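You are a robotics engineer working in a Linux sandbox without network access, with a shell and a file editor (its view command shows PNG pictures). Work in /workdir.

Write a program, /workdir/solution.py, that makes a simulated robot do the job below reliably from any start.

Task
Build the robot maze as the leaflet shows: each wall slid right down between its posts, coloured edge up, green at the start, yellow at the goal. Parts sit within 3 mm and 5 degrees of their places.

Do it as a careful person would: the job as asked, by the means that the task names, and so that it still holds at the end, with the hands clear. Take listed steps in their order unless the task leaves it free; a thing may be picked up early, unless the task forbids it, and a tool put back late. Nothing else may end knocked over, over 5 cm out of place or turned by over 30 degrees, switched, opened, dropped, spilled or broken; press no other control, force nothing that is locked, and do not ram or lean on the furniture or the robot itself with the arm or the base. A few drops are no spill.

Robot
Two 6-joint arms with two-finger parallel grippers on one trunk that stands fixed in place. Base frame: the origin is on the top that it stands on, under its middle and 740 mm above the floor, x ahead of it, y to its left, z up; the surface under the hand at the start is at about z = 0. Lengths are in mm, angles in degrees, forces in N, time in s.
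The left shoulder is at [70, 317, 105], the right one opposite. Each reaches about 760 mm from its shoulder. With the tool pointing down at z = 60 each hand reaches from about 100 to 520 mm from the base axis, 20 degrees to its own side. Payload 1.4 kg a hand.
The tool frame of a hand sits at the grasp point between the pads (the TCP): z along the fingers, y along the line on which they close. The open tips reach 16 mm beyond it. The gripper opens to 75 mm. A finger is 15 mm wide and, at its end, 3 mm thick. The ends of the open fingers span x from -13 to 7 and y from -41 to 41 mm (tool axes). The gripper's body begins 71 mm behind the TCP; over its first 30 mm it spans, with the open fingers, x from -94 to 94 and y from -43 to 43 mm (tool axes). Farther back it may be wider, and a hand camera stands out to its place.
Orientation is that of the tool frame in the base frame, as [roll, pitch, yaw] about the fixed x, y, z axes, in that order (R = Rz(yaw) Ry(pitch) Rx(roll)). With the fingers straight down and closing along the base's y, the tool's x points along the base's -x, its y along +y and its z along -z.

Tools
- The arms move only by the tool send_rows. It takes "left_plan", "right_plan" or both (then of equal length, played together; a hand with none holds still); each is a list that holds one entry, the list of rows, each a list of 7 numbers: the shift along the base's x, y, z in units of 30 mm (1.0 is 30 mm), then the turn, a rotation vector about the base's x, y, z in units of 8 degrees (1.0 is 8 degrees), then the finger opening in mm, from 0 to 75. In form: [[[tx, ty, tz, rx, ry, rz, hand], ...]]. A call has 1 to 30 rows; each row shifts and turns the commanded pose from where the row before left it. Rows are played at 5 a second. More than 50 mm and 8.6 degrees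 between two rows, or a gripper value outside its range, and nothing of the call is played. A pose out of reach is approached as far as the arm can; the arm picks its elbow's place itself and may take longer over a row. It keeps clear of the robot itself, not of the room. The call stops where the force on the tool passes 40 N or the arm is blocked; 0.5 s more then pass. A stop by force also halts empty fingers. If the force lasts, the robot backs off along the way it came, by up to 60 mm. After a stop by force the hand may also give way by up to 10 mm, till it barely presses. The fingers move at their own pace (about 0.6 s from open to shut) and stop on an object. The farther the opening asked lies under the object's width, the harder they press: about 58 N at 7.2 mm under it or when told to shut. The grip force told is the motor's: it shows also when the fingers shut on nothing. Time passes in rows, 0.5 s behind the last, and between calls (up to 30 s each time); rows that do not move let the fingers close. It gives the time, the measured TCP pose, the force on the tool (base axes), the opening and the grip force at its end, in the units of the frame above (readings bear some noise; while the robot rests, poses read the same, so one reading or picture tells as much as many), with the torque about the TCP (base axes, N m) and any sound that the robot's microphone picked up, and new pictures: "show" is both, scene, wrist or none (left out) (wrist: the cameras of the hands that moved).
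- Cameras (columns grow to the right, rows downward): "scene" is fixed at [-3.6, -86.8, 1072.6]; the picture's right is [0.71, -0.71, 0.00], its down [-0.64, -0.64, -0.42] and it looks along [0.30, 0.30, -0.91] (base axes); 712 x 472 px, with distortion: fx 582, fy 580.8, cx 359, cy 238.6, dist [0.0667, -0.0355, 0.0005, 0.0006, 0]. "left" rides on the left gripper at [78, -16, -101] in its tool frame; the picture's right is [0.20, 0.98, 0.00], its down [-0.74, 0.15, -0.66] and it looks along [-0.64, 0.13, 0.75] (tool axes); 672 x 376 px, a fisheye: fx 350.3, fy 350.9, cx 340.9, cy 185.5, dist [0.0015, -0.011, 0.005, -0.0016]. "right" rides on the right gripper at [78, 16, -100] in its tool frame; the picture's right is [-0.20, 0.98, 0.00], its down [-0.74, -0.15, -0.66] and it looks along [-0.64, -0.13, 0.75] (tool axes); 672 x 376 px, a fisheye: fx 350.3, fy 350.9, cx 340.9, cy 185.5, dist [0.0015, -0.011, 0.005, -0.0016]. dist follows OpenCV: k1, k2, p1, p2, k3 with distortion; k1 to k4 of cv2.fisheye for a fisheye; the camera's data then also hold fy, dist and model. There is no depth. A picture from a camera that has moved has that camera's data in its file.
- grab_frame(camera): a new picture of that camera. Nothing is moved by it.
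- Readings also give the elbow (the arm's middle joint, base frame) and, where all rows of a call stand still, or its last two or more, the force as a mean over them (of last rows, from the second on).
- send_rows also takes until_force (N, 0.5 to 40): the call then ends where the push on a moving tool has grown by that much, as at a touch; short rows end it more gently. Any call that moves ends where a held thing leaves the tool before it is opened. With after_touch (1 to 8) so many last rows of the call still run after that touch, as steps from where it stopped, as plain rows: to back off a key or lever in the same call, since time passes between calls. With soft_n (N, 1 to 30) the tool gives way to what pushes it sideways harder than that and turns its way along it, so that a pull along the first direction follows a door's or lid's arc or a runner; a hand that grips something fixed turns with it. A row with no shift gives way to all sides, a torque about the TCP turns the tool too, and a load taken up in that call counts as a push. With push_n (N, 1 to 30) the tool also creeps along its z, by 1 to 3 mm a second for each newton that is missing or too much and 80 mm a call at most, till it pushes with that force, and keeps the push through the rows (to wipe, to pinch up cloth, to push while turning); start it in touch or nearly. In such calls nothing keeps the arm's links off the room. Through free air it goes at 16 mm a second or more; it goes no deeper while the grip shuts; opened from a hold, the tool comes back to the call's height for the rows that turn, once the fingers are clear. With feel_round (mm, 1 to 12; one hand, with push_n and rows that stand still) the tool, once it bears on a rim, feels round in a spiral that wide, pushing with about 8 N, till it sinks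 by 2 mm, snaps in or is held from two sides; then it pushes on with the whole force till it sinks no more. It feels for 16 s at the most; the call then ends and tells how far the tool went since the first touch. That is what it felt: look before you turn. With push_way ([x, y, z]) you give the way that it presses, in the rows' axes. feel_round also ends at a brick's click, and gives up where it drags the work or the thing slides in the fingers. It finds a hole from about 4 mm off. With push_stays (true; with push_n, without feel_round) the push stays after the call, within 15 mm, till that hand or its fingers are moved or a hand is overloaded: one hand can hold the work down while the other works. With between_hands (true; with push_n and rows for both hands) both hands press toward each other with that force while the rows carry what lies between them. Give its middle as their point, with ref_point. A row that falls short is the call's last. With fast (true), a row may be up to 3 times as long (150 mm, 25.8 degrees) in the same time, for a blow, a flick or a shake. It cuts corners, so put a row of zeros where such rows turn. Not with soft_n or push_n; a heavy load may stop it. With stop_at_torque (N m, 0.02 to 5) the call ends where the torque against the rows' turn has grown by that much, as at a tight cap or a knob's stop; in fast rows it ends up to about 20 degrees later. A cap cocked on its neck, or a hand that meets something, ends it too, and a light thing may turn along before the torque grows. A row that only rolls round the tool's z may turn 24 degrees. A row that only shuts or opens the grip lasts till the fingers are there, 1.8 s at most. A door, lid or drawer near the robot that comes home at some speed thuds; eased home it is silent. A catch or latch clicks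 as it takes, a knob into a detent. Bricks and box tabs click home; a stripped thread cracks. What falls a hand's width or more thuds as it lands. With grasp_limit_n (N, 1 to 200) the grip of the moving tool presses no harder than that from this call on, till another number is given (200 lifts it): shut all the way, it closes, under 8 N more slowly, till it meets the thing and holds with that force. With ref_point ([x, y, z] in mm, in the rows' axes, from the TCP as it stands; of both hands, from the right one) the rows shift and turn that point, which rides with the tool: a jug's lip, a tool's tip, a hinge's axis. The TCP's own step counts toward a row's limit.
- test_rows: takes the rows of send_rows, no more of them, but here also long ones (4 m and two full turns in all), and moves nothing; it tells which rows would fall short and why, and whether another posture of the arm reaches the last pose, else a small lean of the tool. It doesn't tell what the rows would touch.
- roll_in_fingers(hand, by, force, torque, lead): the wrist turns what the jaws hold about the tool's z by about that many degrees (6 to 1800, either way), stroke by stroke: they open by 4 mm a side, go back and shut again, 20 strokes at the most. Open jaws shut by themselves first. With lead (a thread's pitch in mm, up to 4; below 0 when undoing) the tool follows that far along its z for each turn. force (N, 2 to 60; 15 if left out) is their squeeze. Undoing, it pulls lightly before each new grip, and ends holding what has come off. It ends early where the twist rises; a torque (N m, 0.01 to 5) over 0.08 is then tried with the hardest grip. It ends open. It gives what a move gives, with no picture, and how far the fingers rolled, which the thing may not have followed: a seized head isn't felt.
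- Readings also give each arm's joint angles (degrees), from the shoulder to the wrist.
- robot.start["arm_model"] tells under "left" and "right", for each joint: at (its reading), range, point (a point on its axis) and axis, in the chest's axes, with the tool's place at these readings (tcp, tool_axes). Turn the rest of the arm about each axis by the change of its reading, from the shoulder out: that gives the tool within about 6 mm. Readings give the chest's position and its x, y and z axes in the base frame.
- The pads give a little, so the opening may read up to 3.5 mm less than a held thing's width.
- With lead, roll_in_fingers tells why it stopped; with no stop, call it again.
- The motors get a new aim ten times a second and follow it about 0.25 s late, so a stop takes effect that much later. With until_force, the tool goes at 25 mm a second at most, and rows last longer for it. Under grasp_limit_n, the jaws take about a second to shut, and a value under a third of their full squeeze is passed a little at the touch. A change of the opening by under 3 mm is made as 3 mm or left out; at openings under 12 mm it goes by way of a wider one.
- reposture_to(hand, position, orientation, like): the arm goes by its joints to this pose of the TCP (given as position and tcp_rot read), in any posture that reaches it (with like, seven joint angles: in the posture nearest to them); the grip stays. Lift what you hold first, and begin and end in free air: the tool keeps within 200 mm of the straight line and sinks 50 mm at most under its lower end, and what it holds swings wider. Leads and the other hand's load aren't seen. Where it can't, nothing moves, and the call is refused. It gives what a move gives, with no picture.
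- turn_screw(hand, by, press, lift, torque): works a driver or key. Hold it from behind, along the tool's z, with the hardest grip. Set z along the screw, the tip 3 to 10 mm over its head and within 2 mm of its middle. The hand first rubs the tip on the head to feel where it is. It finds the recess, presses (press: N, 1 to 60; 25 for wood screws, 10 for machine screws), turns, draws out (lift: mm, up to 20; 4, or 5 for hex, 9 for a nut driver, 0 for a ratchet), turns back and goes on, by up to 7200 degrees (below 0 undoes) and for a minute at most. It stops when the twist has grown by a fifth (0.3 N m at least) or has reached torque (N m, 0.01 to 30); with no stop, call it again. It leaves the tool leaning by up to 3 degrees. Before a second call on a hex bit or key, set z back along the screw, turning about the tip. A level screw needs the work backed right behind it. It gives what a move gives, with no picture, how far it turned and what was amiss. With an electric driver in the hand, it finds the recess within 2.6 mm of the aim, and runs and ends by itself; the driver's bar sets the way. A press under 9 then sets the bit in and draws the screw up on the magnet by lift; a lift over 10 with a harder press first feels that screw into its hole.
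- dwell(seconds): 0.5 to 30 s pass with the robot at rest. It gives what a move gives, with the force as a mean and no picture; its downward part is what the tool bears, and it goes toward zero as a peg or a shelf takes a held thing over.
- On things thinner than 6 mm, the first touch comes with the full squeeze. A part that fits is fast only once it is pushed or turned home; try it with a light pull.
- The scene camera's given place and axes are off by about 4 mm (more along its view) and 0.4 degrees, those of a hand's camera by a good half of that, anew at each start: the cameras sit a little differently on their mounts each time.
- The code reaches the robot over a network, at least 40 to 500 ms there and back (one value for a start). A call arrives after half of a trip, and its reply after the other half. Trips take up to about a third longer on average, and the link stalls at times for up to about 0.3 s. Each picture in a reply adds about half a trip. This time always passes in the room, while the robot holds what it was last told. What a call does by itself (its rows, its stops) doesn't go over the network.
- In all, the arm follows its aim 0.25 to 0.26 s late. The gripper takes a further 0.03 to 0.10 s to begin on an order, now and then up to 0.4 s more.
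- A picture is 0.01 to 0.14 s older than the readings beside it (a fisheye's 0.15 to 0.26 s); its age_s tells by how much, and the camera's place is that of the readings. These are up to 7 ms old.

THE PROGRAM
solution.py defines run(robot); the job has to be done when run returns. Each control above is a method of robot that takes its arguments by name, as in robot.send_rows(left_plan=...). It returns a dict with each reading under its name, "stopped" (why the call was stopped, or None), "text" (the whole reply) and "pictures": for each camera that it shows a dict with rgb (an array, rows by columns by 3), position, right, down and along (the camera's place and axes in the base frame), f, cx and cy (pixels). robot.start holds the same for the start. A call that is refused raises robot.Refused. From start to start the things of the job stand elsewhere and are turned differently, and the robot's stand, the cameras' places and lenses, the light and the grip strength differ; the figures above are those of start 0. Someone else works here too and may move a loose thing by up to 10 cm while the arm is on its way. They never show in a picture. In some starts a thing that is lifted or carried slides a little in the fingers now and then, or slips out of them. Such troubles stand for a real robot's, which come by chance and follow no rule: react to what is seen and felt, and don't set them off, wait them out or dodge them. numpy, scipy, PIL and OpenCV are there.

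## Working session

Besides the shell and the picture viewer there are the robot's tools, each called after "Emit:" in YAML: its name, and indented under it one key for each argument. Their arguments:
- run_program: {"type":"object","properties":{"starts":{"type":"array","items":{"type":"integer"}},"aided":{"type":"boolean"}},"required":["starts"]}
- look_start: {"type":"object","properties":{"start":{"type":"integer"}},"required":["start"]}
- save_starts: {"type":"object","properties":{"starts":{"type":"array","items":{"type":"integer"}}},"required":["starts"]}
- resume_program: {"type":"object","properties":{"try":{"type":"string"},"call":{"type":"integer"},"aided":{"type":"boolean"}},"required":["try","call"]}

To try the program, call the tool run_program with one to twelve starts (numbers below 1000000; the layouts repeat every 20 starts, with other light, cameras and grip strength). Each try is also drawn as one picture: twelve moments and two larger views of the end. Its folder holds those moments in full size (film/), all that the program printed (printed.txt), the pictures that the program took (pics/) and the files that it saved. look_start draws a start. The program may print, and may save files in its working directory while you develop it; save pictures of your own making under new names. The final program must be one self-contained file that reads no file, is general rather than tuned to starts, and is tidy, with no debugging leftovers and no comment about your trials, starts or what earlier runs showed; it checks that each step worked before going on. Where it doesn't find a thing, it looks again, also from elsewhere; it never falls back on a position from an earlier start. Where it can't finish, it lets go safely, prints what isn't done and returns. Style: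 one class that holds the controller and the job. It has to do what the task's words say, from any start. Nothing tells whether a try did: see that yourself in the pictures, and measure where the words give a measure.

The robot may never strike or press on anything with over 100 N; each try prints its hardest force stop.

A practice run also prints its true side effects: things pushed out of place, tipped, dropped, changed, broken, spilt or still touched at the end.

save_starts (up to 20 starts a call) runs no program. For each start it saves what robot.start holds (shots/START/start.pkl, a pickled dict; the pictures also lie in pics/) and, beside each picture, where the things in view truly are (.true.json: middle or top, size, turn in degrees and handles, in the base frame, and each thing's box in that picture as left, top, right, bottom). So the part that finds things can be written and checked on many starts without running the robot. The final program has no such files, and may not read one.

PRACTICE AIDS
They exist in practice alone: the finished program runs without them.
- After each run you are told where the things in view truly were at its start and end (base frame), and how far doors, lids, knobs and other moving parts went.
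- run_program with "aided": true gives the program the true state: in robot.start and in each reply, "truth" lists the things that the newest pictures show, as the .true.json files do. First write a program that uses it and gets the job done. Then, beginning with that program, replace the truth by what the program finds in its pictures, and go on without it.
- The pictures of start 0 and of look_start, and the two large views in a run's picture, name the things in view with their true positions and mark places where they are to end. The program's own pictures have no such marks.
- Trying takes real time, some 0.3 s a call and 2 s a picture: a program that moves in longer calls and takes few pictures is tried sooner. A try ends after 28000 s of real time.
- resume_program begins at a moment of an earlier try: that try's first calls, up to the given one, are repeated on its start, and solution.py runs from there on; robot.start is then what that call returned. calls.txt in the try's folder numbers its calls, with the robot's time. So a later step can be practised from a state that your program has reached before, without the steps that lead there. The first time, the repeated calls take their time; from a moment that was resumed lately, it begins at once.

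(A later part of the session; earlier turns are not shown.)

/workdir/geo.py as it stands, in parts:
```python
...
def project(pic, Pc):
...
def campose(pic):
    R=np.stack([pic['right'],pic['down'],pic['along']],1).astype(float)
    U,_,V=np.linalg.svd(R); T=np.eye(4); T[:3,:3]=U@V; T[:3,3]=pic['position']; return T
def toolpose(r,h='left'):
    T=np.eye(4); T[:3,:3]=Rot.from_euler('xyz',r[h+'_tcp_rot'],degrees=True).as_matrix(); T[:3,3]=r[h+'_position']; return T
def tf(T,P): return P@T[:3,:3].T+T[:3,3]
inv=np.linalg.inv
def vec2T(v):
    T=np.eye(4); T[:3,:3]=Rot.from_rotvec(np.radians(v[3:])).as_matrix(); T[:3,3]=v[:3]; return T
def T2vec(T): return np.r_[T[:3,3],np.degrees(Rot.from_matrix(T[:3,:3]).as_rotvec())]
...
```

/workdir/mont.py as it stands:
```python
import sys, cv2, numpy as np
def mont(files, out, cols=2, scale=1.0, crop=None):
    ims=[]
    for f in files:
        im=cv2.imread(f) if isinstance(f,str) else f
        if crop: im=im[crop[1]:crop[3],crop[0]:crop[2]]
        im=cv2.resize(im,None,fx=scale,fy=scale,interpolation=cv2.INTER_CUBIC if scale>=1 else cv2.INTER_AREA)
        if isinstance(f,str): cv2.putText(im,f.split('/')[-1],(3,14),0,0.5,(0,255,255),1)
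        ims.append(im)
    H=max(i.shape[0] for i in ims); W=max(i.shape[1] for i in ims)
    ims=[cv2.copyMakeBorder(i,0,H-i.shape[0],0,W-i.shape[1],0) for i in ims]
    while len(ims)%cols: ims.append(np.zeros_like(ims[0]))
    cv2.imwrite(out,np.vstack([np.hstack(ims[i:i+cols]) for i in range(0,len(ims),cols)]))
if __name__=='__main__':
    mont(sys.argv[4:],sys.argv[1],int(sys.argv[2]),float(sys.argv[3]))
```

```bash
cd /workdir/runs/004_start1; head -70 printed.txt | cut -c1-190; python3 -c "
import pickle
L=pickle.load(open('log.pkl','rb'))
for i in (2,3,4): print(L[i]['text'][:200], L[i]['text'][-400:])"
```

```text
0 t 1.3 cmd [189.6 628.5 149.6] err [-0.5 -1.3  0.2] [ 0.3 -0.2  0.1] [-2.2, -6.0, -3.8] [-61.9, 21.7, 0.0, 73.1, 84.4, 90.6, -61.6] 74.9 0.1 None
1 t 4.8 cmd [300. 330. 160.] err [-1.7  1.9 -1.7] [-0.3 -0.2 -0.3] [-3.2, 0.9, -2.3] [-6.6, 2.9, 0.0, 94.1, 82.9, 89.7, -6.9] 74.9 0.1 None
2 t 6.2 cmd [300. 326. 110.] err [-1.6  2.7 22.4] [ -0.4 -13.2  -0.2] [-5.2, 0.3, -1.8] [-5.3, 13.1, 0.0, 91.5, 87.2, 90.8, -5.5] 29.6 0.1 None
3 t 8.1 cmd [300. 326.  75.] err [ 1.2  3.2 27.1] [ -0.3 -13.5  -0.1] [0.3, 0.2, 1.5] [-5.4, 13.9, 0.0, 97.2, 80.3, 90.8, -5.5] 29.6 0.1 None
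4 t 9.9 cmd [310. 326.  68.] err [-0.4  3.3 22.4] [ -0.5 -13.5  -0.1] [-5.3, -0.6, -0.8] [-4.9, 25.1, 0.0, 89.2, 87.1, 91.4, -4.9] 74.9 0.1 None
5 t 12.4 cmd [284. 280.  72.] err [ 0.8  4.7 23.2] [ -0.2 -12.4  -0.3] [3.5, 0.9, 2.2] [3.7, -12.0, 0.0, 121.2, 58.4, 90.6, 3.3] 30.0 0.1 None
6 t 14.0 cmd [284.  281.2  80. ] err [-2.5  3.9 17.6] [ -0.1 -12.1  -0.3] [-0.4, 0.7, -3.2] [3.6, -12.4, 0.0, 120.9, 59.4, 90.6, 3.3] 30.0 0.0 None
7 t 15.7 cmd [284.  282.4  80. ] err [-2.   3.  18.5] [ -0.1 -12.2  -0.2] [0.6, 0.1, -1.8] [3.5, -12.4, 0.0, 120.8, 59.5, 90.6, 3.3] 30.0 0.0 None
8 t 17.1 cmd [284.  283.6  80. ] err [-1.9  2.4 18.7] [ -0.1 -12.3  -0.1] [-1.0, -0.8, -2.0] [3.4, -12.4, 0.0, 120.7, 59.5, 90.6, 3.3] 30.0 0.0 None
9 t 18.7 cmd [284.  284.8  80. ] err [-1.7  2.3 18.9] [ -0.1 -12.3  -0. ] [-1.0, -1.5, -2.8] [3.1, -12.4, 0.0, 120.7, 59.5, 90.6, 3.1] 30.0 0.1 None
10 t 20.2 cmd [284. 286.  80.] err [-1.5  2.4 19. ] [ -0.1 -12.3  -0. ] [-0.9, -1.8, -2.6] [2.9, -12.4, 0.0, 120.7, 59.5, 90.5, 2.8] 30.0 0.1 None
11 t 21.8 cmd [284.  287.2  80. ] err [-1.3  2.8 19.1] [  0.  -12.3   0.1] [-0.3, -0.9, -2.2] [2.5, -12.4, 0.0, 120.7, 59.5, 90.5, 2.5] 30.0 0.0 None
12 t 23.3 cmd [284.  288.4  80. ] err [-1.3  2.3 19.2] [  0.  -12.3   0.1] [0.2, -1.6, -1.1] [2.3, -12.5, 0.0, 120.6, 59.5, 90.5, 2.3] 30.0 0.0 None
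13 t 24.9 cmd [284.  287.2  80. ] err [-1.2  3.2 19.3] [ -0.  -12.4  -0. ] [-0.4, -0.1, -1.4] [2.4, -12.5, 0.0, 120.6, 59.5, 90.5, 2.4] 30.0 0.1 None
14 t 26.4 cmd [284. 286.  80.] err [-1.3  3.8 19.4] [ -0.  -12.4  -0.1] [0.1, 0.9, -1.4] [2.5, -12.5, 0.0, 120.6, 59.5, 90.5, 2.4] 30.0 0.1 None
15 t 28.1 cmd [284.  284.8  80. ] err [-1.1  4.6 19.4] [ -0.  -12.4  -0.2] [0.5, 0.8, -0.8] [2.7, -12.5, 0.0, 120.6, 59.5, 90.6, 2.4] 30.0 0.0 None
16 t 29.5 cmd [284.  283.6  80. ] err [-1.   4.2 19.4] [ -0.  -12.4  -0.3] [-0.6, 1.5, -1.2] [3.0, -12.5, 0.0, 120.6, 59.5, 90.6, 2.7] 30.0 0.2 None
17 t 31.1 cmd [284.  282.4  80. ] err [-1.1  3.9 19.5] [ -0.1 -12.4  -0.3] [-0.1, 2.1, -1.1] [3.4, -12.5, 0.0, 120.6, 59.5, 90.6, 3.0] 30.0 0.1 None
18 t 32.6 cmd [284.  281.2  80. ] err [-1.1  3.8 19.6] [ -0.1 -12.4  -0.3] [-0.1, 0.6, -1.8] [3.6, -12.5, 0.0, 120.5, 59.5, 90.6, 3.2] 30.0 0.1 None
19 t 34.2 cmd [284. 280.  80.] err [-1.2  3.  19.6] [ -0.2 -12.5  -0.3] [-0.1, 1.2, -1.6] [4.1, -12.5, 0.0, 120.5, 59.5, 90.6, 3.7] 30.0 0.1 None
20 t 35.7 cmd [284.  278.8  80. ] err [-1.   3.5 19.9] [ -0.2 -12.5  -0.3] [0.0, 0.4, -1.9] [4.2, -12.5, 0.0, 120.5, 59.5, 90.6, 3.8] 30.0 0.1 None
21 t 37.3 cmd [284.  277.6  80. ] err [-1.   4.  19.9] [ -0.3 -12.5  -0.3] [-1.2, 0.8, -2.5] [4.4, -12.5, 0.0, 120.5, 59.5, 90.6, 4.0] 30.0 0.1 None
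22 t 38.8 cmd [284.  276.4  80. ] err [-1.3  3.6 20.1] [ -0.3 -12.5  -0.3] [-1.4, 1.5, -2.0] [4.8, -12.5, 0.0, 120.5, 59.5, 90.7, 4.4] 30.0 0.1 None
23 t 40.4 cmd [284.  277.6  80. ] err [-1.3  2.5 20.3] [ -0.3 -12.5  -0.3] [0.0, 0.9, -1.6] [4.8, -12.5, 0.0, 120.4, 59.5, 90.7, 4.4] 30.0 0.0 None
24 t 41.9 cmd [284.  278.8  80. ] err [-0.9  2.2 20.2] [ -0.3 -12.5  -0.1] [-0.4, -0.5, -2.1] [4.6, -12.5, 0.0, 120.4, 59.5, 90.7, 4.3] 30.0 0.2 None
25 t 43.5 cmd [284. 280.  80.] err [-0.8  1.4 20.3] [ -0.3 -12.5  -0.1] [-0.4, -1.4, -1.6] [4.5, -12.5, 0.0, 120.4, 59.5, 90.7, 4.3] 30.0 0.1 None
26 t 45.0 cmd [285.2 280.   80. ] err [-2.   1.7 20.4] [ -0.2 -12.6  -0. ] [-1.9, -0.7, -2.0] [4.4, -12.5, 0.0, 120.4, 59.5, 90.7, 4.2] 30.0 0.1 None
27 t 46.6 cmd [286.4 280.   80. ] err [-2.5  1.8 20.8] [ -0.3 -12.7  -0. ] [-1.2, -0.6, -2.8] [4.3, -12.5, 0.0, 120.2, 59.6, 90.7, 4.2] 30.0 0.0 None
28 t 48.1 cmd [287.6 280.   80. ] err [-2.5  2.  21.1] [ -0.2 -12.6  -0. ] [-3.5, -1.3, -0.9] [4.3, -12.1, 0.0, 120.0, 59.5, 90.7, 4.2] 30.0 0.1 None
29 t 49.8 cmd [288.8 280.   80. ] err [-2.6  1.9 21.4] [ -0.2 -12.6  -0. ] [-3.2, 0.0, -2.6] [4.2, -11.9, 0.0, 119.7, 59.5, 90.7, 4.2] 30.0 0.1 None
30 t 51.2 cmd [290. 280.  80.] err [-3.2  2.3 20.7] [ -0.2 -12.5  -0. ] [-2.7, -1.0, -2.0] [4.2, -11.6, 0.0, 119.6, 59.5, 90.7, 4.1] 30.0 0.0 None
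31 t 52.9 cmd [291.2 280.   80. ] err [-3.2  2.  21.3] [ -0.2 -12.5  -0. ] [-3.6, -0.5, -1.9] [4.2, -11.4, 0.0, 119.4, 59.5, 90.7, 4.2] 30.0 0.0 None
32 t 54.3 cmd [292.4 280.   80. ] err [-3.8  2.1 20.9] [ -0.2 -12.4  -0. ] [-3.1, 0.5, -1.9] [4.2, -11.1, 0.0, 119.2, 59.5, 90.7, 4.1] 30.0 0.0 None
33 t 56.0 cmd [291.2 280.   80. ] err [-2.5  2.3 21. ] [ -0.2 -12.4  -0. ] [-1.1, -1.2, -0.8] [4.1, -11.1, 0.0, 119.2, 59.5, 90.7, 4.0] 30.0 0.0 None
34 t 57.4 cmd [290. 280.  80.] err [-1.3  2.3 21.2] [ -0.2 -12.5  -0. ] [0.7, -0.5, -1.2] [4.2, -11.1, 0.0, 119.2, 59.5, 90.7, 4.1] 30.0 0.1 None
35 t 59.1 cmd [288.8 280.   80. ] err [-0.1  2.3 21.3] [ -0.2 -12.5  -0. ] [0.6, -1.3, -0.8] [4.2, -11.1, 0.0, 119.1, 59.5, 90.7, 4.1] 30.0 0.1 None
36 t 60.5 cmd [287.6 280.   80. ] err [ 1.2  2.4 22. ] [ -0.2 -12.6  -0. ] [2.7, -0.6, -0.6] [4.1, -11.3, 0.0, 119.1, 59.6, 90.7, 4.0] 30.0 0.0 None
37 t 62.1 cmd [286.4 280.   80. ] err [ 2.   2.2 23. ] [ -0.2 -12.9  -0. ] [2.9, -1.0, 1.6] [4.2, -11.7, 0.0, 119.2, 59.6, 90.7, 4.1] 30.0 0.0 None
38 t 63.6 cmd [285.2 280.   80. ] err [ 3.2  2.2 23.6] [ -0.2 -13.1  -0. ] [3.3, -0.3, 1.4] [4.2, -11.9, 0.0, 119.2, 59.6, 90.7, 4.1] 30.0 0.0 None
39 t 65.2 cmd [284. 280.  80.] err [ 4.3  2.2 23.5] [ -0.2 -13.1  -0. ] [2.7, -0.3, 1.8] [4.2, -11.9, 0.0, 119.2, 59.6, 90.7, 4.1] 30.0 0.1 None
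40 t 66.7 cmd [282.8 280.   80. ] err [ 4.3  1.9 24.7] [ -0.2 -13.3  -0.1] [3.0, -0.9, 1.7] [4.3, -12.4, 0.0, 119.4, 59.7, 90.7, 4.1] 30.0 0.0 None
41 t 68.3 cmd [281.6 280.   80. ] err [ 4.   2.2 24.4] [ -0.2 -13.2  -0.1] [2.4, -0.7, 2.2] [4.3, -12.6, 0.0, 119.7, 59.7, 90.7, 4.1] 30.0 0.0 None
42 t 69.8 cmd [280.4 280.   80. ] err [ 3.6  2.3 23.6] [ -0.2 -13.2  -0.1] [2.6, -0.4, 1.9] [4.3, -12.9, 0.0, 120.0, 59.7, 90.7, 4.1] 30.0 0.0 None
43 t 71.4 cmd [281.6 280.   80. ] err [ 2.3  2.3 23.5] [ -0.2 -13.2  -0.1] [2.7, -0.9, 1.6] [4.3, -12.9, 0.0, 120.0, 59.7, 90.7, 4.1] 30.0 0.0 None
44 t 72.9 cmd [282.8 280.   80. ] err [ 1.1  2.3 23.4] [ -0.2 -13.2  -0.1] [1.1, -0.4, 0.4] [4.3, -12.9, 0.0, 120.0, 59.7, 90.7, 4.1] 30.0 0.0 None
45 t 74.5 cmd [284. 280.  80.] err [-0.1  2.3 23.3] [ -0.2 -13.1  -0.1] [-0.3, -0.1, -0.4] [4.3, -12.9, 0.0, 120.1, 59.7, 90.7, 4.1] 30.0 0.2 None
46 t 76.0 cmd [284.  280.   81.2] err [-0.1  2.3 22.2] [ -0.2 -13.1  -0.1] [-1.2, -0.2, -0.2] [4.3, -12.9, 0.0, 120.0, 59.7, 90.7, 4.1] 30.0 0.1 None
47 t 77.7 cmd [284.  280.   82.4] err [-0.6  2.3 21.1] [ -0.2 -13.   -0.1] [-1.1, 0.4, -1.1] [4.3, -12.9, 0.0, 120.0, 59.9, 90.7, 4.1] 30.0 0.0 None
48 t 79.1 cmd [284.  280.   83.6] err [-1.9  2.8 20.2] [ -0.2 -12.6  -0. ] [-2.7, 0.1, -2.5] [4.2, -12.9, 0.0, 119.9, 60.4, 90.7, 4.1] 30.0 0.1 None
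49 t 80.8 cmd [284.  280.   84.8] err [-1.5  2.7 20.6] [ -0.2 -12.7  -0. ] [-0.9, 0.1, -1.6] [4.2, -12.9, 0.0, 119.6, 60.6, 90.7, 4.1] 30.0 0.2 None
50 t 82.2 cmd [284. 280.  86.] err [-1.5  2.7 20.4] [ -0.2 -12.8  -0. ] [-2.0, 0.2, -2.5] [4.2, -12.9, 0.0, 119.4, 60.8, 90.7, 4.1] 30.0 0.0 None
51 t 83.9 cmd [284.  280.   87.2] err [-1.4  2.6 20.7] [ -0.2 -12.7  -0.1] [-2.4, 1.1, -3.0] [4.2, -12.9, 0.0, 119.0, 61.1, 90.7, 4.1] 30.0 0.1 None
52 t 85.3 cmd [284.  280.   88.4] err [-1.5  2.4 20.6] [ -0.2 -12.7  -0.1] [-2.4, 0.6, -2.0] [4.2, -12.9, 0.0, 118.7, 61.5, 90.7, 4.1] 30.0 0.0 None
53 t 87.0 cmd [284.  280.   87.2] err [-1.4  2.7 21.8] [ -0.2 -12.7  -0. ] [-2.2, -0.3, -0.2] [4.2, -12.9, 0.0, 118.7, 61.5, 90.7, 4.0] 30.0 0.0 None
54 t 88.4 cmd [284. 280.  86.] err [-1.3  2.6 23. ] [ -0.2 -12.7  -0. ] [-0.8, -0.5, -1.3] [4.2, -12.9, 0.0, 118.7, 61.5, 90.7, 4.1] 30.0 0.0 None
55 t 90.1 cmd [284.  280.   84.8] err [-1.3  2.6 24.2] [ -0.2 -12.7  -0. ] [-0.8, -0.3, 0.4] [4.2, -12.9, 0.0, 118.7, 61.5, 90.7, 4.1] 30.0 0.2 None
56 t 91.5 cmd [284.  280.   83.6] err [-0.6  2.7 25.3] [ -0.2 -12.8  -0. ] [-0.8, 0.0, 1.1] [4.2, -12.8, 0.0, 118.7, 61.3, 90.7, 4.0] 30.0 0.2 None
57 t 93.2 cmd [284.  280.   82.4] err [ 0.   2.3 26.1] [ -0.2 -13.   -0. ] [0.8, -1.0, 0.7] [4.2, -12.8, 0.0, 118.8, 61.0, 90.7, 4.1] 30.0 0.1 None
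58 t 94.7 cmd [284.  280.   81.2] err [ 0.   2.7 25.8] [ -0.2 -13.   -0. ] [0.7, 0.3, 1.2] [4.2, -12.8, 0.0, 119.2, 60.6, 90.7, 4.0] 30.0 0.0 None
59 t 96.3 cmd [284. 280.  80.] err [ 0.3  2.8 25.8] [ -0.2 -13.1  -0. ] [-0.3, -0.7, 2.7] [4.1, -12.8, 0.0, 119.4, 60.3, 90.7, 4.0] 30.0 0.1 None
60 t 97.8 cmd [284.  280.   78.8] err [ 0.4  2.9 26.3] [ -0.2 -13.1  -0. ] [0.3, -0.6, 2.0] [4.1, -12.8, 0.0, 119.6, 60.1, 90.7, 4.0] 30.0 0.1 None
61 t 99.4 cmd [284.  280.   77.6] err [ 0.6  2.9 26.2] [ -0.2 -13.1  -0. ] [-0.4, 0.1, 1.8] [4.1, -12.8, 0.0, 119.9, 59.8, 90.7, 4.0] 30.0 0.0 None
62 t 100.9 cmd [284.  280.   76.4] err [ 0.7  2.9 25.9] [ -0.2 -13.1  -0. ] [0.2, -0.4, 2.4] [4.1, -12.8, 0.0, 120.2, 59.5, 90.7, 4.0] 30.0 0.0 None
63 t 102.5 cmd [284.  280.   77.6] err [ 0.5  2.7 24.5] [ -0.2 -13.1  -0. ] [0.5, 0.4, 1.6] [4.2, -12.8, 0.0, 120.2, 59.5, 90.7, 4.0] 30.0 0.1 None
64 t 104.0 cmd [284.  280.   78.8] err [ 0.4  2.7 23.3] [ -0.2 -13.1  -0. ] [-0.1, -0.9, 0.3] [4.2, -12.8, 0.0, 120.2, 59.5, 90.7, 4.0] 30.0 0.0 None
65 t 105.6 cmd [284. 280.  80.] err [ 0.4  2.6 22.2] [ -0.2 -13.1  -0. ] [0.6, 0.4, 0.3] [4.2, -12.8, 0.0, 120.2, 59.5, 90.7, 4.0] 30.0 0.1 None
[284.5, 282.6, 102.2] [-179.8, 13.1, -180.0]
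[284.5, 282.7, 102.2] [-179.8, 13.1, -180.0]
[284.5, 282.7, 102.2] [-179.8, 13.1, -180.0]
66 t 115.7 cmd [284. 280.  80.] err [ 0.5  2.5 22.2] [  0.1 -13.1  -0.4] [-1.2, -0.4, -1.3] [4.3, -12.7, 0.0, 120.2, 59.5, 91.0, 4.7] 30.0 0.1 None
time: 6.2
left_position: [298.4, 328.7, 132.4]
left_tcp_rot: [-179.6, -11.8, 179.7]
left_force: [-5.2, 0.3, -1.8]
left_torque: [-0.07, -0.12, -0.02]
left_opening: 29.6
left_gripper_force: 0.1
left_joi ht_tcp_rot: [179.6, -1.0, -179.9]
right_force: [-1.4, 0.1, -1.0]
right_torque: [-0.01, 0.0, -0.03]
right_opening: 74.9
right_gripper_force: 0.2
right_joint angles: [0.5, 25.5, 0.0, 73.5, 82.0, 89.6, 0.4]
right_elbow: [193.9, -298.9, 343.1]
left joints allow a turn about the tool's z of: [80.0, -90.0]
chest position: [0.0, -0.1, 104.9]
chest axes: [[1.0, 0.0, 0.0], [0.0, 1.0, 0.0], [0.0, 0.0, 1.0]]
time: 8.1
left_position: [301.2, 329.2, 102.1]
left_tcp_rot: [-179.7, -11.5, 179.8]
left_force: [0.3, 0.2, 1.5]
left_mean force: [0.11, 0.59, 2.02]
left_torque: [-0.04, 0.04, -0.04]
left_opening: 29.6 rce: [-0.8, 0.8, 0.7]
right_mean force: [-0.1, -0.33, -0.27]
right_torque: [-0.03, -0.05, -0.02]
right_opening: 74.9
right_gripper_force: 0.0
right_joint angles: [0.5, 25.5, 0.0, 73.5, 82.0, 89.6, 0.4]
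right_elbow: [193.9, -298.9, 343.1]
left joints allow a turn about the tool's z of: [120.0, -130.0]
chest position: [0.0, -0.1, 104.9]
chest axes: [[1.0, 0.0, 0.0], [0.0, 1.0, 0.0], [0.0, 0.0, 1.0]]
time: 9.9
left_position: [309.6, 329.3, 90.4]
left_tcp_rot: [-179.5, -21.5, 179.7]
left_force: [-5.3, -0.6, -0.8]
left_mean force: [-4.76, 0.61, -1.42]
left_torque: [-0.04, -0.08, -0.04]
left_opening: ht_force: [1.2, -0.5, -1.1]
right_mean force: [-0.04, 0.27, -0.15]
right_torque: [0.0, 0.0, -0.01]
right_opening: 74.9
right_gripper_force: 0.0
right_joint angles: [0.5, 25.5, 0.0, 73.5, 82.0, 89.6, 0.4]
right_elbow: [193.9, -298.9, 343.1]
left joints allow a turn about the tool's z of: [90.0, -90.0]
chest position: [0.0, -0.1, 104.9]
chest axes: [[1.0, 0.0, 0.0], [0.0, 1.0, 0.0], [0.0, 0.0, 1.0]]
```

```bash
cd /workdir; python3 -c "
from geo import *
from mont import *
L=pickle.load(open('runs/004_start1/log.pkl','rb'))
g=lambda i:L[i]['pictures']['left']['rgb'][...,::-1].copy()
mont([g(i) for i in (3,4,5,74,76,77)],'tmp/a.png',2)
"
```

```text
(no output)
```

View /workdir/tmp/a.png

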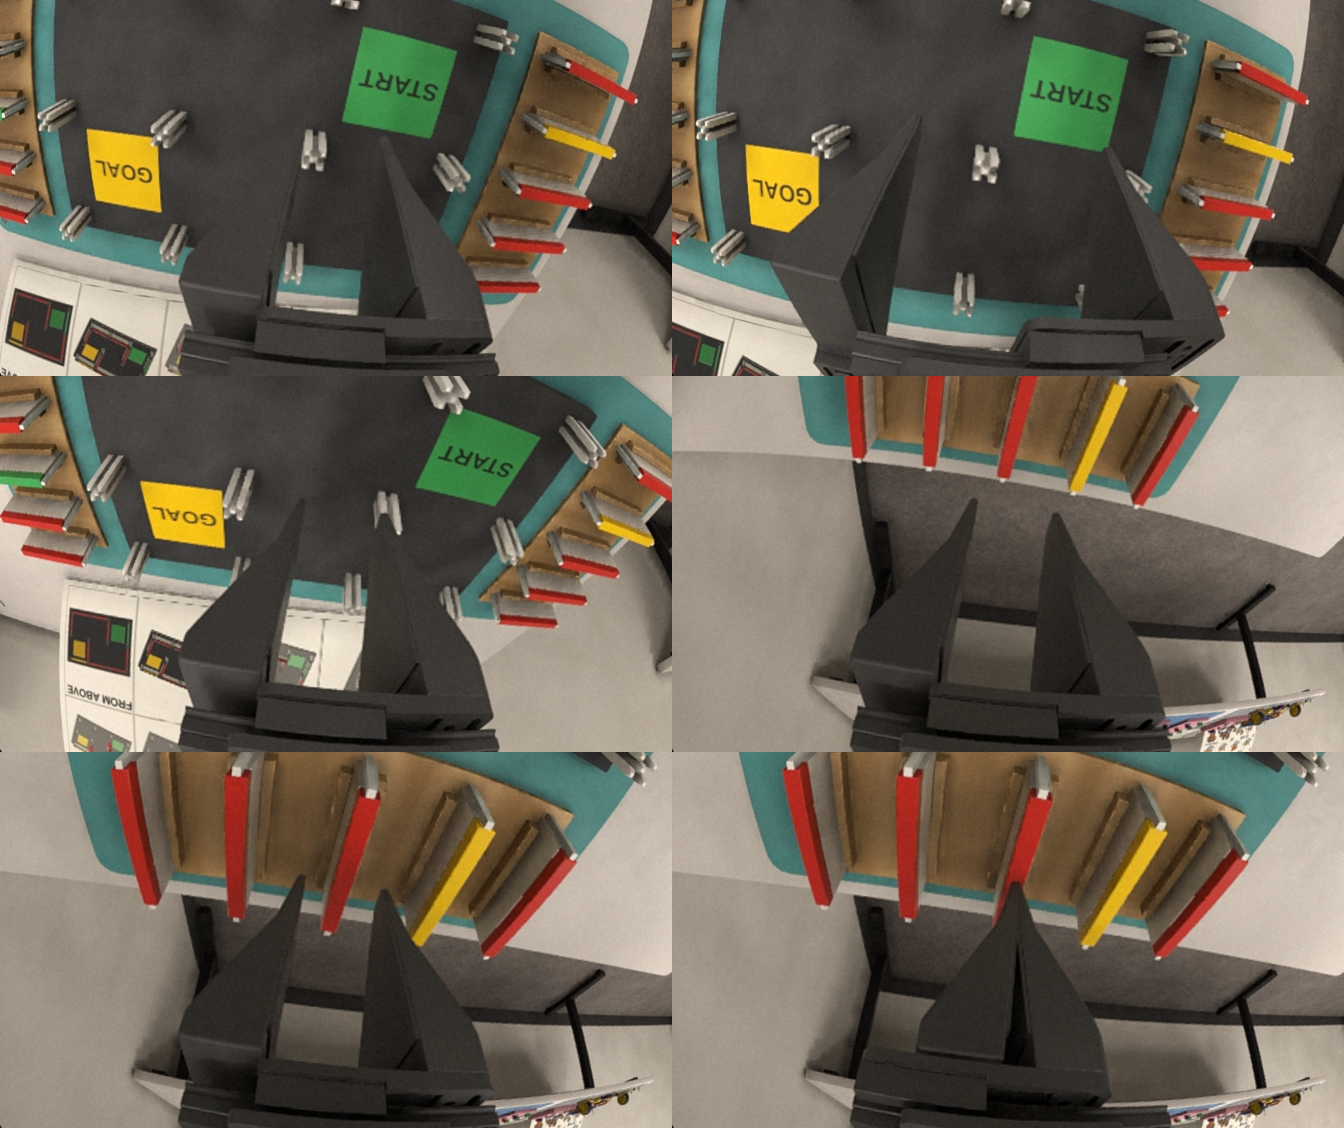

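```bash
cd /workdir; cat > trk.py <<'EOF'
import numpy as np, cv2
from geo import *
DARK,LIGHT,TEAL,WOOD,RED,GREEN,YELLOW,UNKNOWN,HAND=range(9)
COL=np.array([[.27,.27,.28],[.72,.71,.69],[.30,.58,.57],[.58,.44,.27],[.72,.16,.15],[.24,.66,.34],[.95,.78,.12],[.5,.5,.5],[.2,.2,.2]])
EDGES=np.array([(0,1),(1,2),(2,3),(3,0),(4,5),(5,6),(6,7),(7,4),(0,4),(1,5),(2,6),(3,7)])
FACES=np.array([(0,2,1),(4,5,6),(0,1,5),(1,2,6),(2,3,7),(3,0,4)])
def block(x,y,z,xt=None,yt=None):
    xt=x if xt is None else xt; yt=y if yt is None else yt
    def ring(x,y,z):
        x=sorted(x);y=sorted(y)
        return [(x[0],y[0],z),(x[1],y[0],z),(x[1],y[1],z),(x[0],y[1],z)]
    return np.array(ring(x,y,z[0])+ring(xt,yt,z[1]),float)
def unproject(pic,uv):
    x=(uv[...,0]-pic['cx'])/pic['f']; y=(uv[...,1]-pic['cy'])/pic['fy']; k=pic['dist']
    if pic['model']=='fisheye':
        d=np.hypot(x,y)+1e-12; t=d.copy()
        for _ in range(5):
            t2=t*t; t=d/(1+t2*(k[0]+t2*(k[1]+t2*(k[2]+t2*k[3]))))
        s=np.sin(t)/d
        return np.stack([x*s,y*s,np.cos(t)],-1)
    a,b=x.copy(),y.copy()
    for _ in range(6):
        r2=a*a+b*b; s=1+r2*(k[0]+r2*(k[1]+r2*k[4]))
        a,b=(x-2*k[2]*a*b-k[3]*(r2+2*a*a))/s,(y-k[2]*(r2+2*b*b)-2*k[3]*a*b)/s
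    d=np.stack([a,b,np.ones_like(a)],-1)
    return d/np.linalg.norm(d,axis=-1,keepdims=True)
def cast(V,rays):
    """first solid hit by each ray from origin; V (M,8,3) camera frame"""
    a,b,c=V[:,FACES[:,0]],V[:,FACES[:,1]],V[:,FACES[:,2]]
    n=np.cross(b-a,c-a); n/=np.linalg.norm(n,axis=-1,keepdims=True)+1e-12
    d=(n*a).sum(-1)
    mid=V.mean(1); rad2=((V-mid[:,None])**2).sum(-1).max(1)
    al=rays@mid.T
    i,j=np.nonzero((mid**2).sum(1)-np.maximum(al,0)**2<rad2)
    den=np.einsum('kfc,kc->kf',n[j],rays[i]); den[np.abs(den)<1e-12]=1e-12
    t=d[j]/den
    tin=np.where(den<0,t,-np.inf).max(1); tout=np.where(den>0,t,np.inf).min(1)
    ok=(tin<tout)&(tin>0)
    i,j,tin=i[ok],j[ok],tin[ok]
    o=np.argsort(-tin)
    hit=np.full(len(rays),-1); dep=np.full(len(rays),np.inf)
    hit[i[o]]=j[o]; dep[i[o]]=tin[o]
    return hit,dep
def samples(pic,V,lab,use,step=4.0):
    """visible outline points: solid, edge, fraction, labels on both sides"""
    H,W=pic['rgb'].shape[:2]
    s=np.repeat(np.nonzero(use)[0],12); e=np.tile(np.arange(12),int(use.sum()))
    A,B=V[s,EDGES[e,0]],V[s,EDGES[e,1]]
    ang=np.arccos(np.clip((A*B).sum(1)/np.linalg.norm(A,axis=1)/np.linalg.norm(B,axis=1),-1,1))*pic['f']
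    n=np.where(ang>3,np.maximum(1,(ang/step).astype(int)),0)
    k=np.repeat(np.arange(len(s)),n); u=(np.arange(len(k))-np.repeat(np.cumsum(n)-n,n)+.5)/n[k]
    s,e,A,B=s[k],e[k],A[k],B[k]
    P=A+u[:,None]*(B-A)
    uv=project(pic,P); tg=project(pic,P+(B-A)*1e-3)-uv; tg/=np.linalg.norm(tg,axis=1,keepdims=True)+1e-12
    ok=(P[:,2]>10)&(uv[:,0]>3)&(uv[:,0]<W-4)&(uv[:,1]>3)&(uv[:,1]<H-4)
    s,e,u,P,uv,tg=s[ok],e[ok],u[ok],P[ok],uv[ok],tg[ok]
    nm=np.stack([-tg[:,1],tg[:,0]],1)
    L=np.r_[lab,UNKNOWN]
    def probe(off):
        h,d=cast(V,unproject(pic,uv+off*nm)); return h,d
    h0,d0=probe(-.15);h1,d1=probe(.15)
    dist=np.linalg.norm(P,axis=1)
    ok=((h0==s)^(h1==s))&(L[h0]!=L[h1])&(np.minimum(d0,d1)>dist-4)&(L[h0]<UNKNOWN)&(L[h1]<UNKNOWN)
    s,e,u,P,uv,nm,la,lb=s[ok],e[ok],u[ok],P[ok],uv[ok],nm[ok],L[h0][ok],L[h1][ok]
    ok=(L[probe(-2.2)[0]]==la)&(L[probe(2.2)[0]]==lb)
    return dict(s=s[ok],e=e[ok],u=u[ok],uv=uv[ok],n=nm[ok],la=la[ok],lb=lb[ok],P=P[ok])
def search(img,S,R):
    off=np.arange(-R-2,R+2.01,.5); nm=S['n']; tg=np.stack([nm[:,1],-nm[:,0]],1)
    prof=0
    for t in (-1.2,0,1.2):
        xy=(S['uv'][:,None]+off[None,:,None]*nm[:,None]+t*tg[:,None]).astype(np.float32)
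        prof=prof+cv2.remap(img,xy[...,0],xy[...,1],cv2.INTER_LINEAR,borderMode=cv2.BORDER_REPLICATE)/3
    w=COL[S['lb']]-COL[S['la']]
    col=(S['la']>=TEAL)|(S['lb']>=TEAL)
    w=np.where(col[:,None],w-.9*w.mean(1,keepdims=True),w)
    w=w/(w*(COL[S['lb']]-COL[S['la']])).sum(1,keepdims=True)
    f=np.einsum('koc,kc->ko',prof,w)
    g=(f[:,4:]+f[:,3:-1]-f[:,1:-3]-f[:,:-4])/2; off=off[2:-2]
    peak=(g[:,1:-1]>=g[:,:-2])&(g[:,1:-1]>g[:,2:])
    sc=np.where(peak,np.minimum(g[:,1:-1],.35)*np.exp(-.5*(off[1:-1]/(R+1))**2),-1)
    i=sc.argmax(1)+1; k=np.arange(len(i))
    a,b,c=g[k,i-1],g[k,i],g[k,i+1]
    d=off[i]+.25*(a-c)/np.minimum(a-2*b+c,-1e-6)
    good=(sc.max(1)>0)&(b>.12)
    return np.where(good,d,0),np.where(good,np.minimum(b/.35,1),0)
def points(V,S):
    A,B=V[S['s'],EDGES[S['e'],0]],V[S['s'],EDGES[S['e'],1]]
    return A+S['u'][:,None]*(B-A)
def prep(pic):
    return pic['rgb'].astype(np.float32)/255
def fingers(g,m=2.5):
    out=[]
    for s in (-1,1):
        out.append(block((-30,22),(s*(g/2-m),s*(g/2+27)),(-62,16+m),(-13-m,7+m),(s*(g/2-m),s*(g/2+3+m))))
    out.append(block((-94,30),(-75,75),(-95,-55)))
    return out
def show(pic,S,d,w,sc=2):
    im=cv2.resize(pic['rgb'][...,::-1],None,fx=sc,fy=sc,interpolation=cv2.INTER_CUBIC)
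    for uv,dd,ww in zip(S['uv'],d,w):
        c=(0,0,255) if ww==0 else (255,0,255) if abs(dd)>.8 else (255,80,0)
        cv2.circle(im,tuple(np.round(((uv+.5)*sc-.5)*16).astype(int)),16,c,-1,cv2.LINE_AA,4)
    return im
EOF
cat > calib.py <<'EOF'
from trk import *
from mont import mont
import sys
np.set_printoptions(precision=2,suppress=True,linewidth=200)
PAR=dict(bx=330,by=280,pitch=92,bw=104,bl=150,bz=10,mz=2,tile=28,sx=-46,sy=92,gx=46,gy=-92,pw=7,ps=2,h1=30,h2=35,ps2=4.5,pw2=7,c=3,c2=1.2,
  capl=38,capw=4,caph=4,tw=1.5,tl=42,bodyw=4,rw=106,rl=44,rz=7)
def model(p):
    V=[];L=[];U=[]
    def add(v,l,u=True): V.append(v);L.append(l);U.append(u)
    o=np.array([p['bx'],p['by'],0])
    add(block((-125,125),(-285,285),(0,p['mz']))+o,TEAL,False)
    add(block((-p['bw'],p['bw']),(-p['bl'],p['bl']),(p['mz'],p['bz']))+o,DARK)
    t=p['tile']
    add(block((-t,t),(-t,t),(p['bz'],p['bz']+.1))+o+[p['sx'],p['sy'],0],GREEN)
    add(block((-t,t),(-t,t),(p['bz'],p['bz']+.1))+o+[p['gx'],p['gy'],0],YELLOW)
    for i in (-1,0,1):
        for j in (-1.5,-.5,.5,1.5):
            c=o+[i*p['pitch'],j*p['pitch'],p['bz']]
            for a in (-1,1):
                for b in (-1,1):
                    x=(a*p['ps'],a*p['pw']);y=(b*p['ps'],b*p['pw'])
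                    add(block(x,y,(0,p['h1']))+c,LIGHT)
                    add(block(x,y,(p['h1'],p['h2']),(a*p['ps2'],a*p['pw2']),(b*p['ps2'],b*p['pw2']))+c,LIGHT)
            x=(-p['c'],p['c']);x2=(-p['c2'],p['c2'])
            add(block(x,x,(0,p['h1']))+c,LIGHT,False); add(block(x,x,(p['h1'],p['h2']),x2,x2)+c,LIGHT,False)
    for y in (54,506):
        add(block((330-p['rw'],330+p['rw']),(y-p['rl'],y+p['rl']),(p['mz'],p['rz'])),WOOD)
        for x in range(238,423,46):
            c=np.array([x,y,39.]); col=YELLOW if (x,y)==(284,506) else GREEN if (x,y)==(330,54) else RED
            add(block((-p['capw'],p['capw']),(-p['capl'],p['capl']),(-p['caph'],0))+c,col)
            add(block((-p['bodyw'],p['bodyw']),(-p['capl'],p['capl']),(-32,-p['caph']))+c,LIGHT,False)
            for s in (-1,1):
                add(block((-p['tw'],p['tw']),(s*p['capl'],s*p['tl']),(-32,0))+c,LIGHT)
                add(block((s*5,s*9),(-30,30),(-32,-26))+c,WOOD,False)
    return np.array(V),np.array(L),np.array(U)
def full(V,L,U,fr):
    F=tf(inv(fr['tc']),np.array(fingers(fr['g'])))
    return np.concatenate([tf(inv(fr['T']),V),F]),np.r_[L,[HAND]*3],np.r_[U,[False]*3]
def posejac(pic,P,n):
    uv=project(pic,P); J=np.stack([((project(pic,P+.01*e)-uv)*n).sum(1)/.01 for e in np.eye(3)],1)
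    return np.c_[J,np.cross(P,J)*np.pi/180]
def fitpose(fr,M,Rs=(10,6,3,2)):
    pic=fr['pic']
    for R in Rs:
        Vc,L,U=full(*M,fr); S=samples(pic,Vc,L,U); d,w=search(fr['img'],S,R)
        tgt=S['uv']+d[:,None]*S['n']; D=np.eye(4)
        for it in range(4):
            P=tf(D,S['P']); r=((tgt-project(pic,P))*S['n']).sum(1); J=posejac(pic,P,S['n'])
            ww=w/(1+(r/(R/3 if it else R))**2)
            D=vec2T(np.linalg.solve(J.T@(J*ww[:,None])+1e-3*np.eye(6),J.T@(ww*r)))@D
        fr['T']=fr['T']@inv(D)
    fr['S'],fr['d'],fr['w']=S,r,w
def load(run,idx=None):
    L=pickle.load(open(run+'/log.pkl','rb')); F=[]
    for i,r in enumerate(L):
        if 'left' in r.get('pictures',{}) and (idx is None or i in idx):
            p=r['pictures']['left']; F.append(dict(i=i,pic=p,img=prep(p),T=campose(p),T0=campose(p),tc=inv(toolpose(r))@campose(p),g=r['left_opening'],r=r))
    return F
if __name__=='__main__':
    F=load('runs/003_start1')[1:]+load('runs/004_start1',(2,3,4,5,73,75,76,79,80,81,82))
    p=dict(PAR); M=model(p)
    for fr in F: fitpose(fr,M,(14,10,6,3))
    free=[k for k in p if k not in ('c','c2','rz')]
    for it in range(6):
        M=model(p); dV=[]
        for k in free:
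            q=dict(p);q[k]+=.01; dV.append((model(q)[0]-M[0])/.01)
        H=np.eye(len(free))*.05;b=np.zeros(len(free))
        for fr in F:
            fitpose(fr,M,(3,) if it<3 else (2,)); S=fr['S'];pic=fr['pic']
            P=tf(inv(fr['T']),points(M[0],S)); J=posejac(pic,P,S['n']); r=fr['d']; w=fr['w']/(1+(r/(1.5 if it<3 else .6))**2)
            K=np.stack([(J[:,:3]*(points(v,S)@fr['T'][:3,:3])).sum(1) for v in dV],1)
            A=J.T@(J*w[:,None])+1e-3*np.eye(6);B=J.T@(K*w[:,None]);Ai=inv(A)
            H+=K.T@(K*w[:,None])-B.T@Ai@B; b+=K.T@(w*r)-B.T@Ai@(J.T@(w*r))
        x=np.linalg.solve(H,b)
        for k,v in zip(free,x): p[k]+=v
    print({k:round(float(v),2) for k,v in p.items()})
    M=model(p)
    for fr in F:
        fitpose(fr,M,(2,2)); ok=fr['w']>0
        Tt=fr['T']@inv(fr['tc']);Tr=fr['T0']@inv(fr['tc'])
        print(fr['i'],len(ok),ok.mean().round(2),np.median(np.abs(fr['d'][ok])).round(2),Tr[:3,3],Tt[:3,3]-Tr[:3,3],T2vec(Tt@inv(Tr))[3:])
    mont([show(F[i]['pic'],F[i]['S'],F[i]['d'],F[i]['w']) for i in (3,9)],'tmp/a.png',1)
    pickle.dump(p,open('par.pkl','wb'))
EOF
time python3 calib.py
```

```text
{'bx': 329.96, 'by': 280.09, 'pitch': 90.02, 'bw': 104.74, 'bl': 149.75, 'bz': 12.07, 'mz': 2.98, 'tile': 30.17, 'sx': -44.92, 'sy': 90.06, 'gx': 45.12, 'gy': -90.13, 'pw': 6.09, 'ps': 1.97, 'h1': 30.15, 'h2': 32.22, 'ps2': 3.54, 'pw2': 5.3, 'c': 3.0, 'c2': 1.2, 'capl': 38.31, 'capw': 3.86, 'caph': 6.41, 'tw': 1.57, 'tl': 41.95, 'bodyw': 4.0, 'rw': 107.98, 'rl': 45.7, 'rz': 7.0}
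1 785 0.99 0.12 [298.5 332.2 158.5] [0.21 1.39 1.35] [1.58 0.81 0.97]
2 807 0.98 0.1 [330.  279.7 114.1] [0.11 2.04 1.89] [1.93 0.7  1.01]
3 738 0.97 0.09 [331. 323.  74.] [-0.23 -0.65  2.05] [1.66 0.96 0.75]
4 639 0.98 0.11 [291.6 323.3  61.6] [-0.2  -0.38  1.55] [1.66 0.97 0.74]
5 680 0.97 0.09 [288.1 322.9  64.6] [0.3  0.05 1.15] [1.68 0.82 0.7 ]
6 194 0.99 0.09 [331.6 281.   90.5] [-0.69  2.52 -0.75] [1.75 1.15 0.98]
7 220 0.99 0.08 [329.4 279.9  74.2] [-0.94  2.57 -0.28] [1.71 1.2  1.03]
8 642 0.99 0.12 [328.5 398.3  90.3] [ 0.33 -2.    1.65] [1.26 1.13 0.76]
9 613 0.99 0.11 [285.2 501.9  75.2] [ 0.58 -4.67  0.72] [0.33 1.53 0.77]
10 451 0.99 0.16 [327.2 500.8  73.5] [-1.78 -3.21  0.13] [0.28 1.48 1.07]
11 532 0.98 0.2 [327.9 451.2  75. ] [-1.9  -1.74  0.67] [0.74 1.32 1.01]
12 230 0.96 0.1 [328.3 280.1  99.4] [0.15 2.65 2.27] [1.99 0.31 1.07]
13 422 0.98 0.13 [328.1  52.4 101. ] [3.57 3.78 0.88] [ 2.67 -1.16  1.06]
14 661 1.0 0.14 [327.8  52.3  98.1] [ 2.29  3.32 -1.18] [ 2.92 -0.73  0.61]
15 512 0.99 0.18 [329.6  55.5  98.6] [ 2.54  5.6  -2.28] [ 3.15 -0.43  0.51]
2 739 0.97 0.1 [298.4 328.7 132.4] [1.82 2.42 2.17] [1.85 0.38 0.68]
3 674 0.97 0.09 [301.2 329.2 102.1] [2.13 1.26 2.28] [1.86 0.62 0.59]
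4 621 0.97 0.09 [309.6 329.3  90.4] [3.17 1.22 2.51] [1.99 0.57 0.24]
5 891 0.97 0.1 [284.8 284.7  95.2] [-0.74  2.61  0.21] [1.67 0.81 1.39]
73 408 0.98 0.11 [329.2 401.  122.1] [-0.93 -2.4   0.04] [0.65 1.27 1.01]
75 337 0.95 0.15 [330.1 509.9  99.1] [ 0.48 -4.96 -1.02] [-0.07  1.52  1.  ]
76 426 0.93 0.2 [331.  510.1  63. ] [-0.14 -4.39 -0.7 ] [-0.11  1.43  1.19]
79 477 0.98 0.09 [333.4 377.3 121.1] [-0.75  0.25 -0.02] [0.97 1.28 1.22]
80 498 0.97 0.1 [330.4 376.2 102.5] [-1.04  0.12  0.24] [1.05 1.32 1.19]
81 862 0.98 0.09 [286.9 332.6 123. ] [-1.36  1.56  0.03] [1.35 1.09 1.5 ]
82 912 0.98 0.09 [283.7 332.4 102.7] [-1.54  0.96  0.15] [1.34 1.13 1.41]
real	1m27.255s
user	0m41.005s
sys	0m37.223s
```

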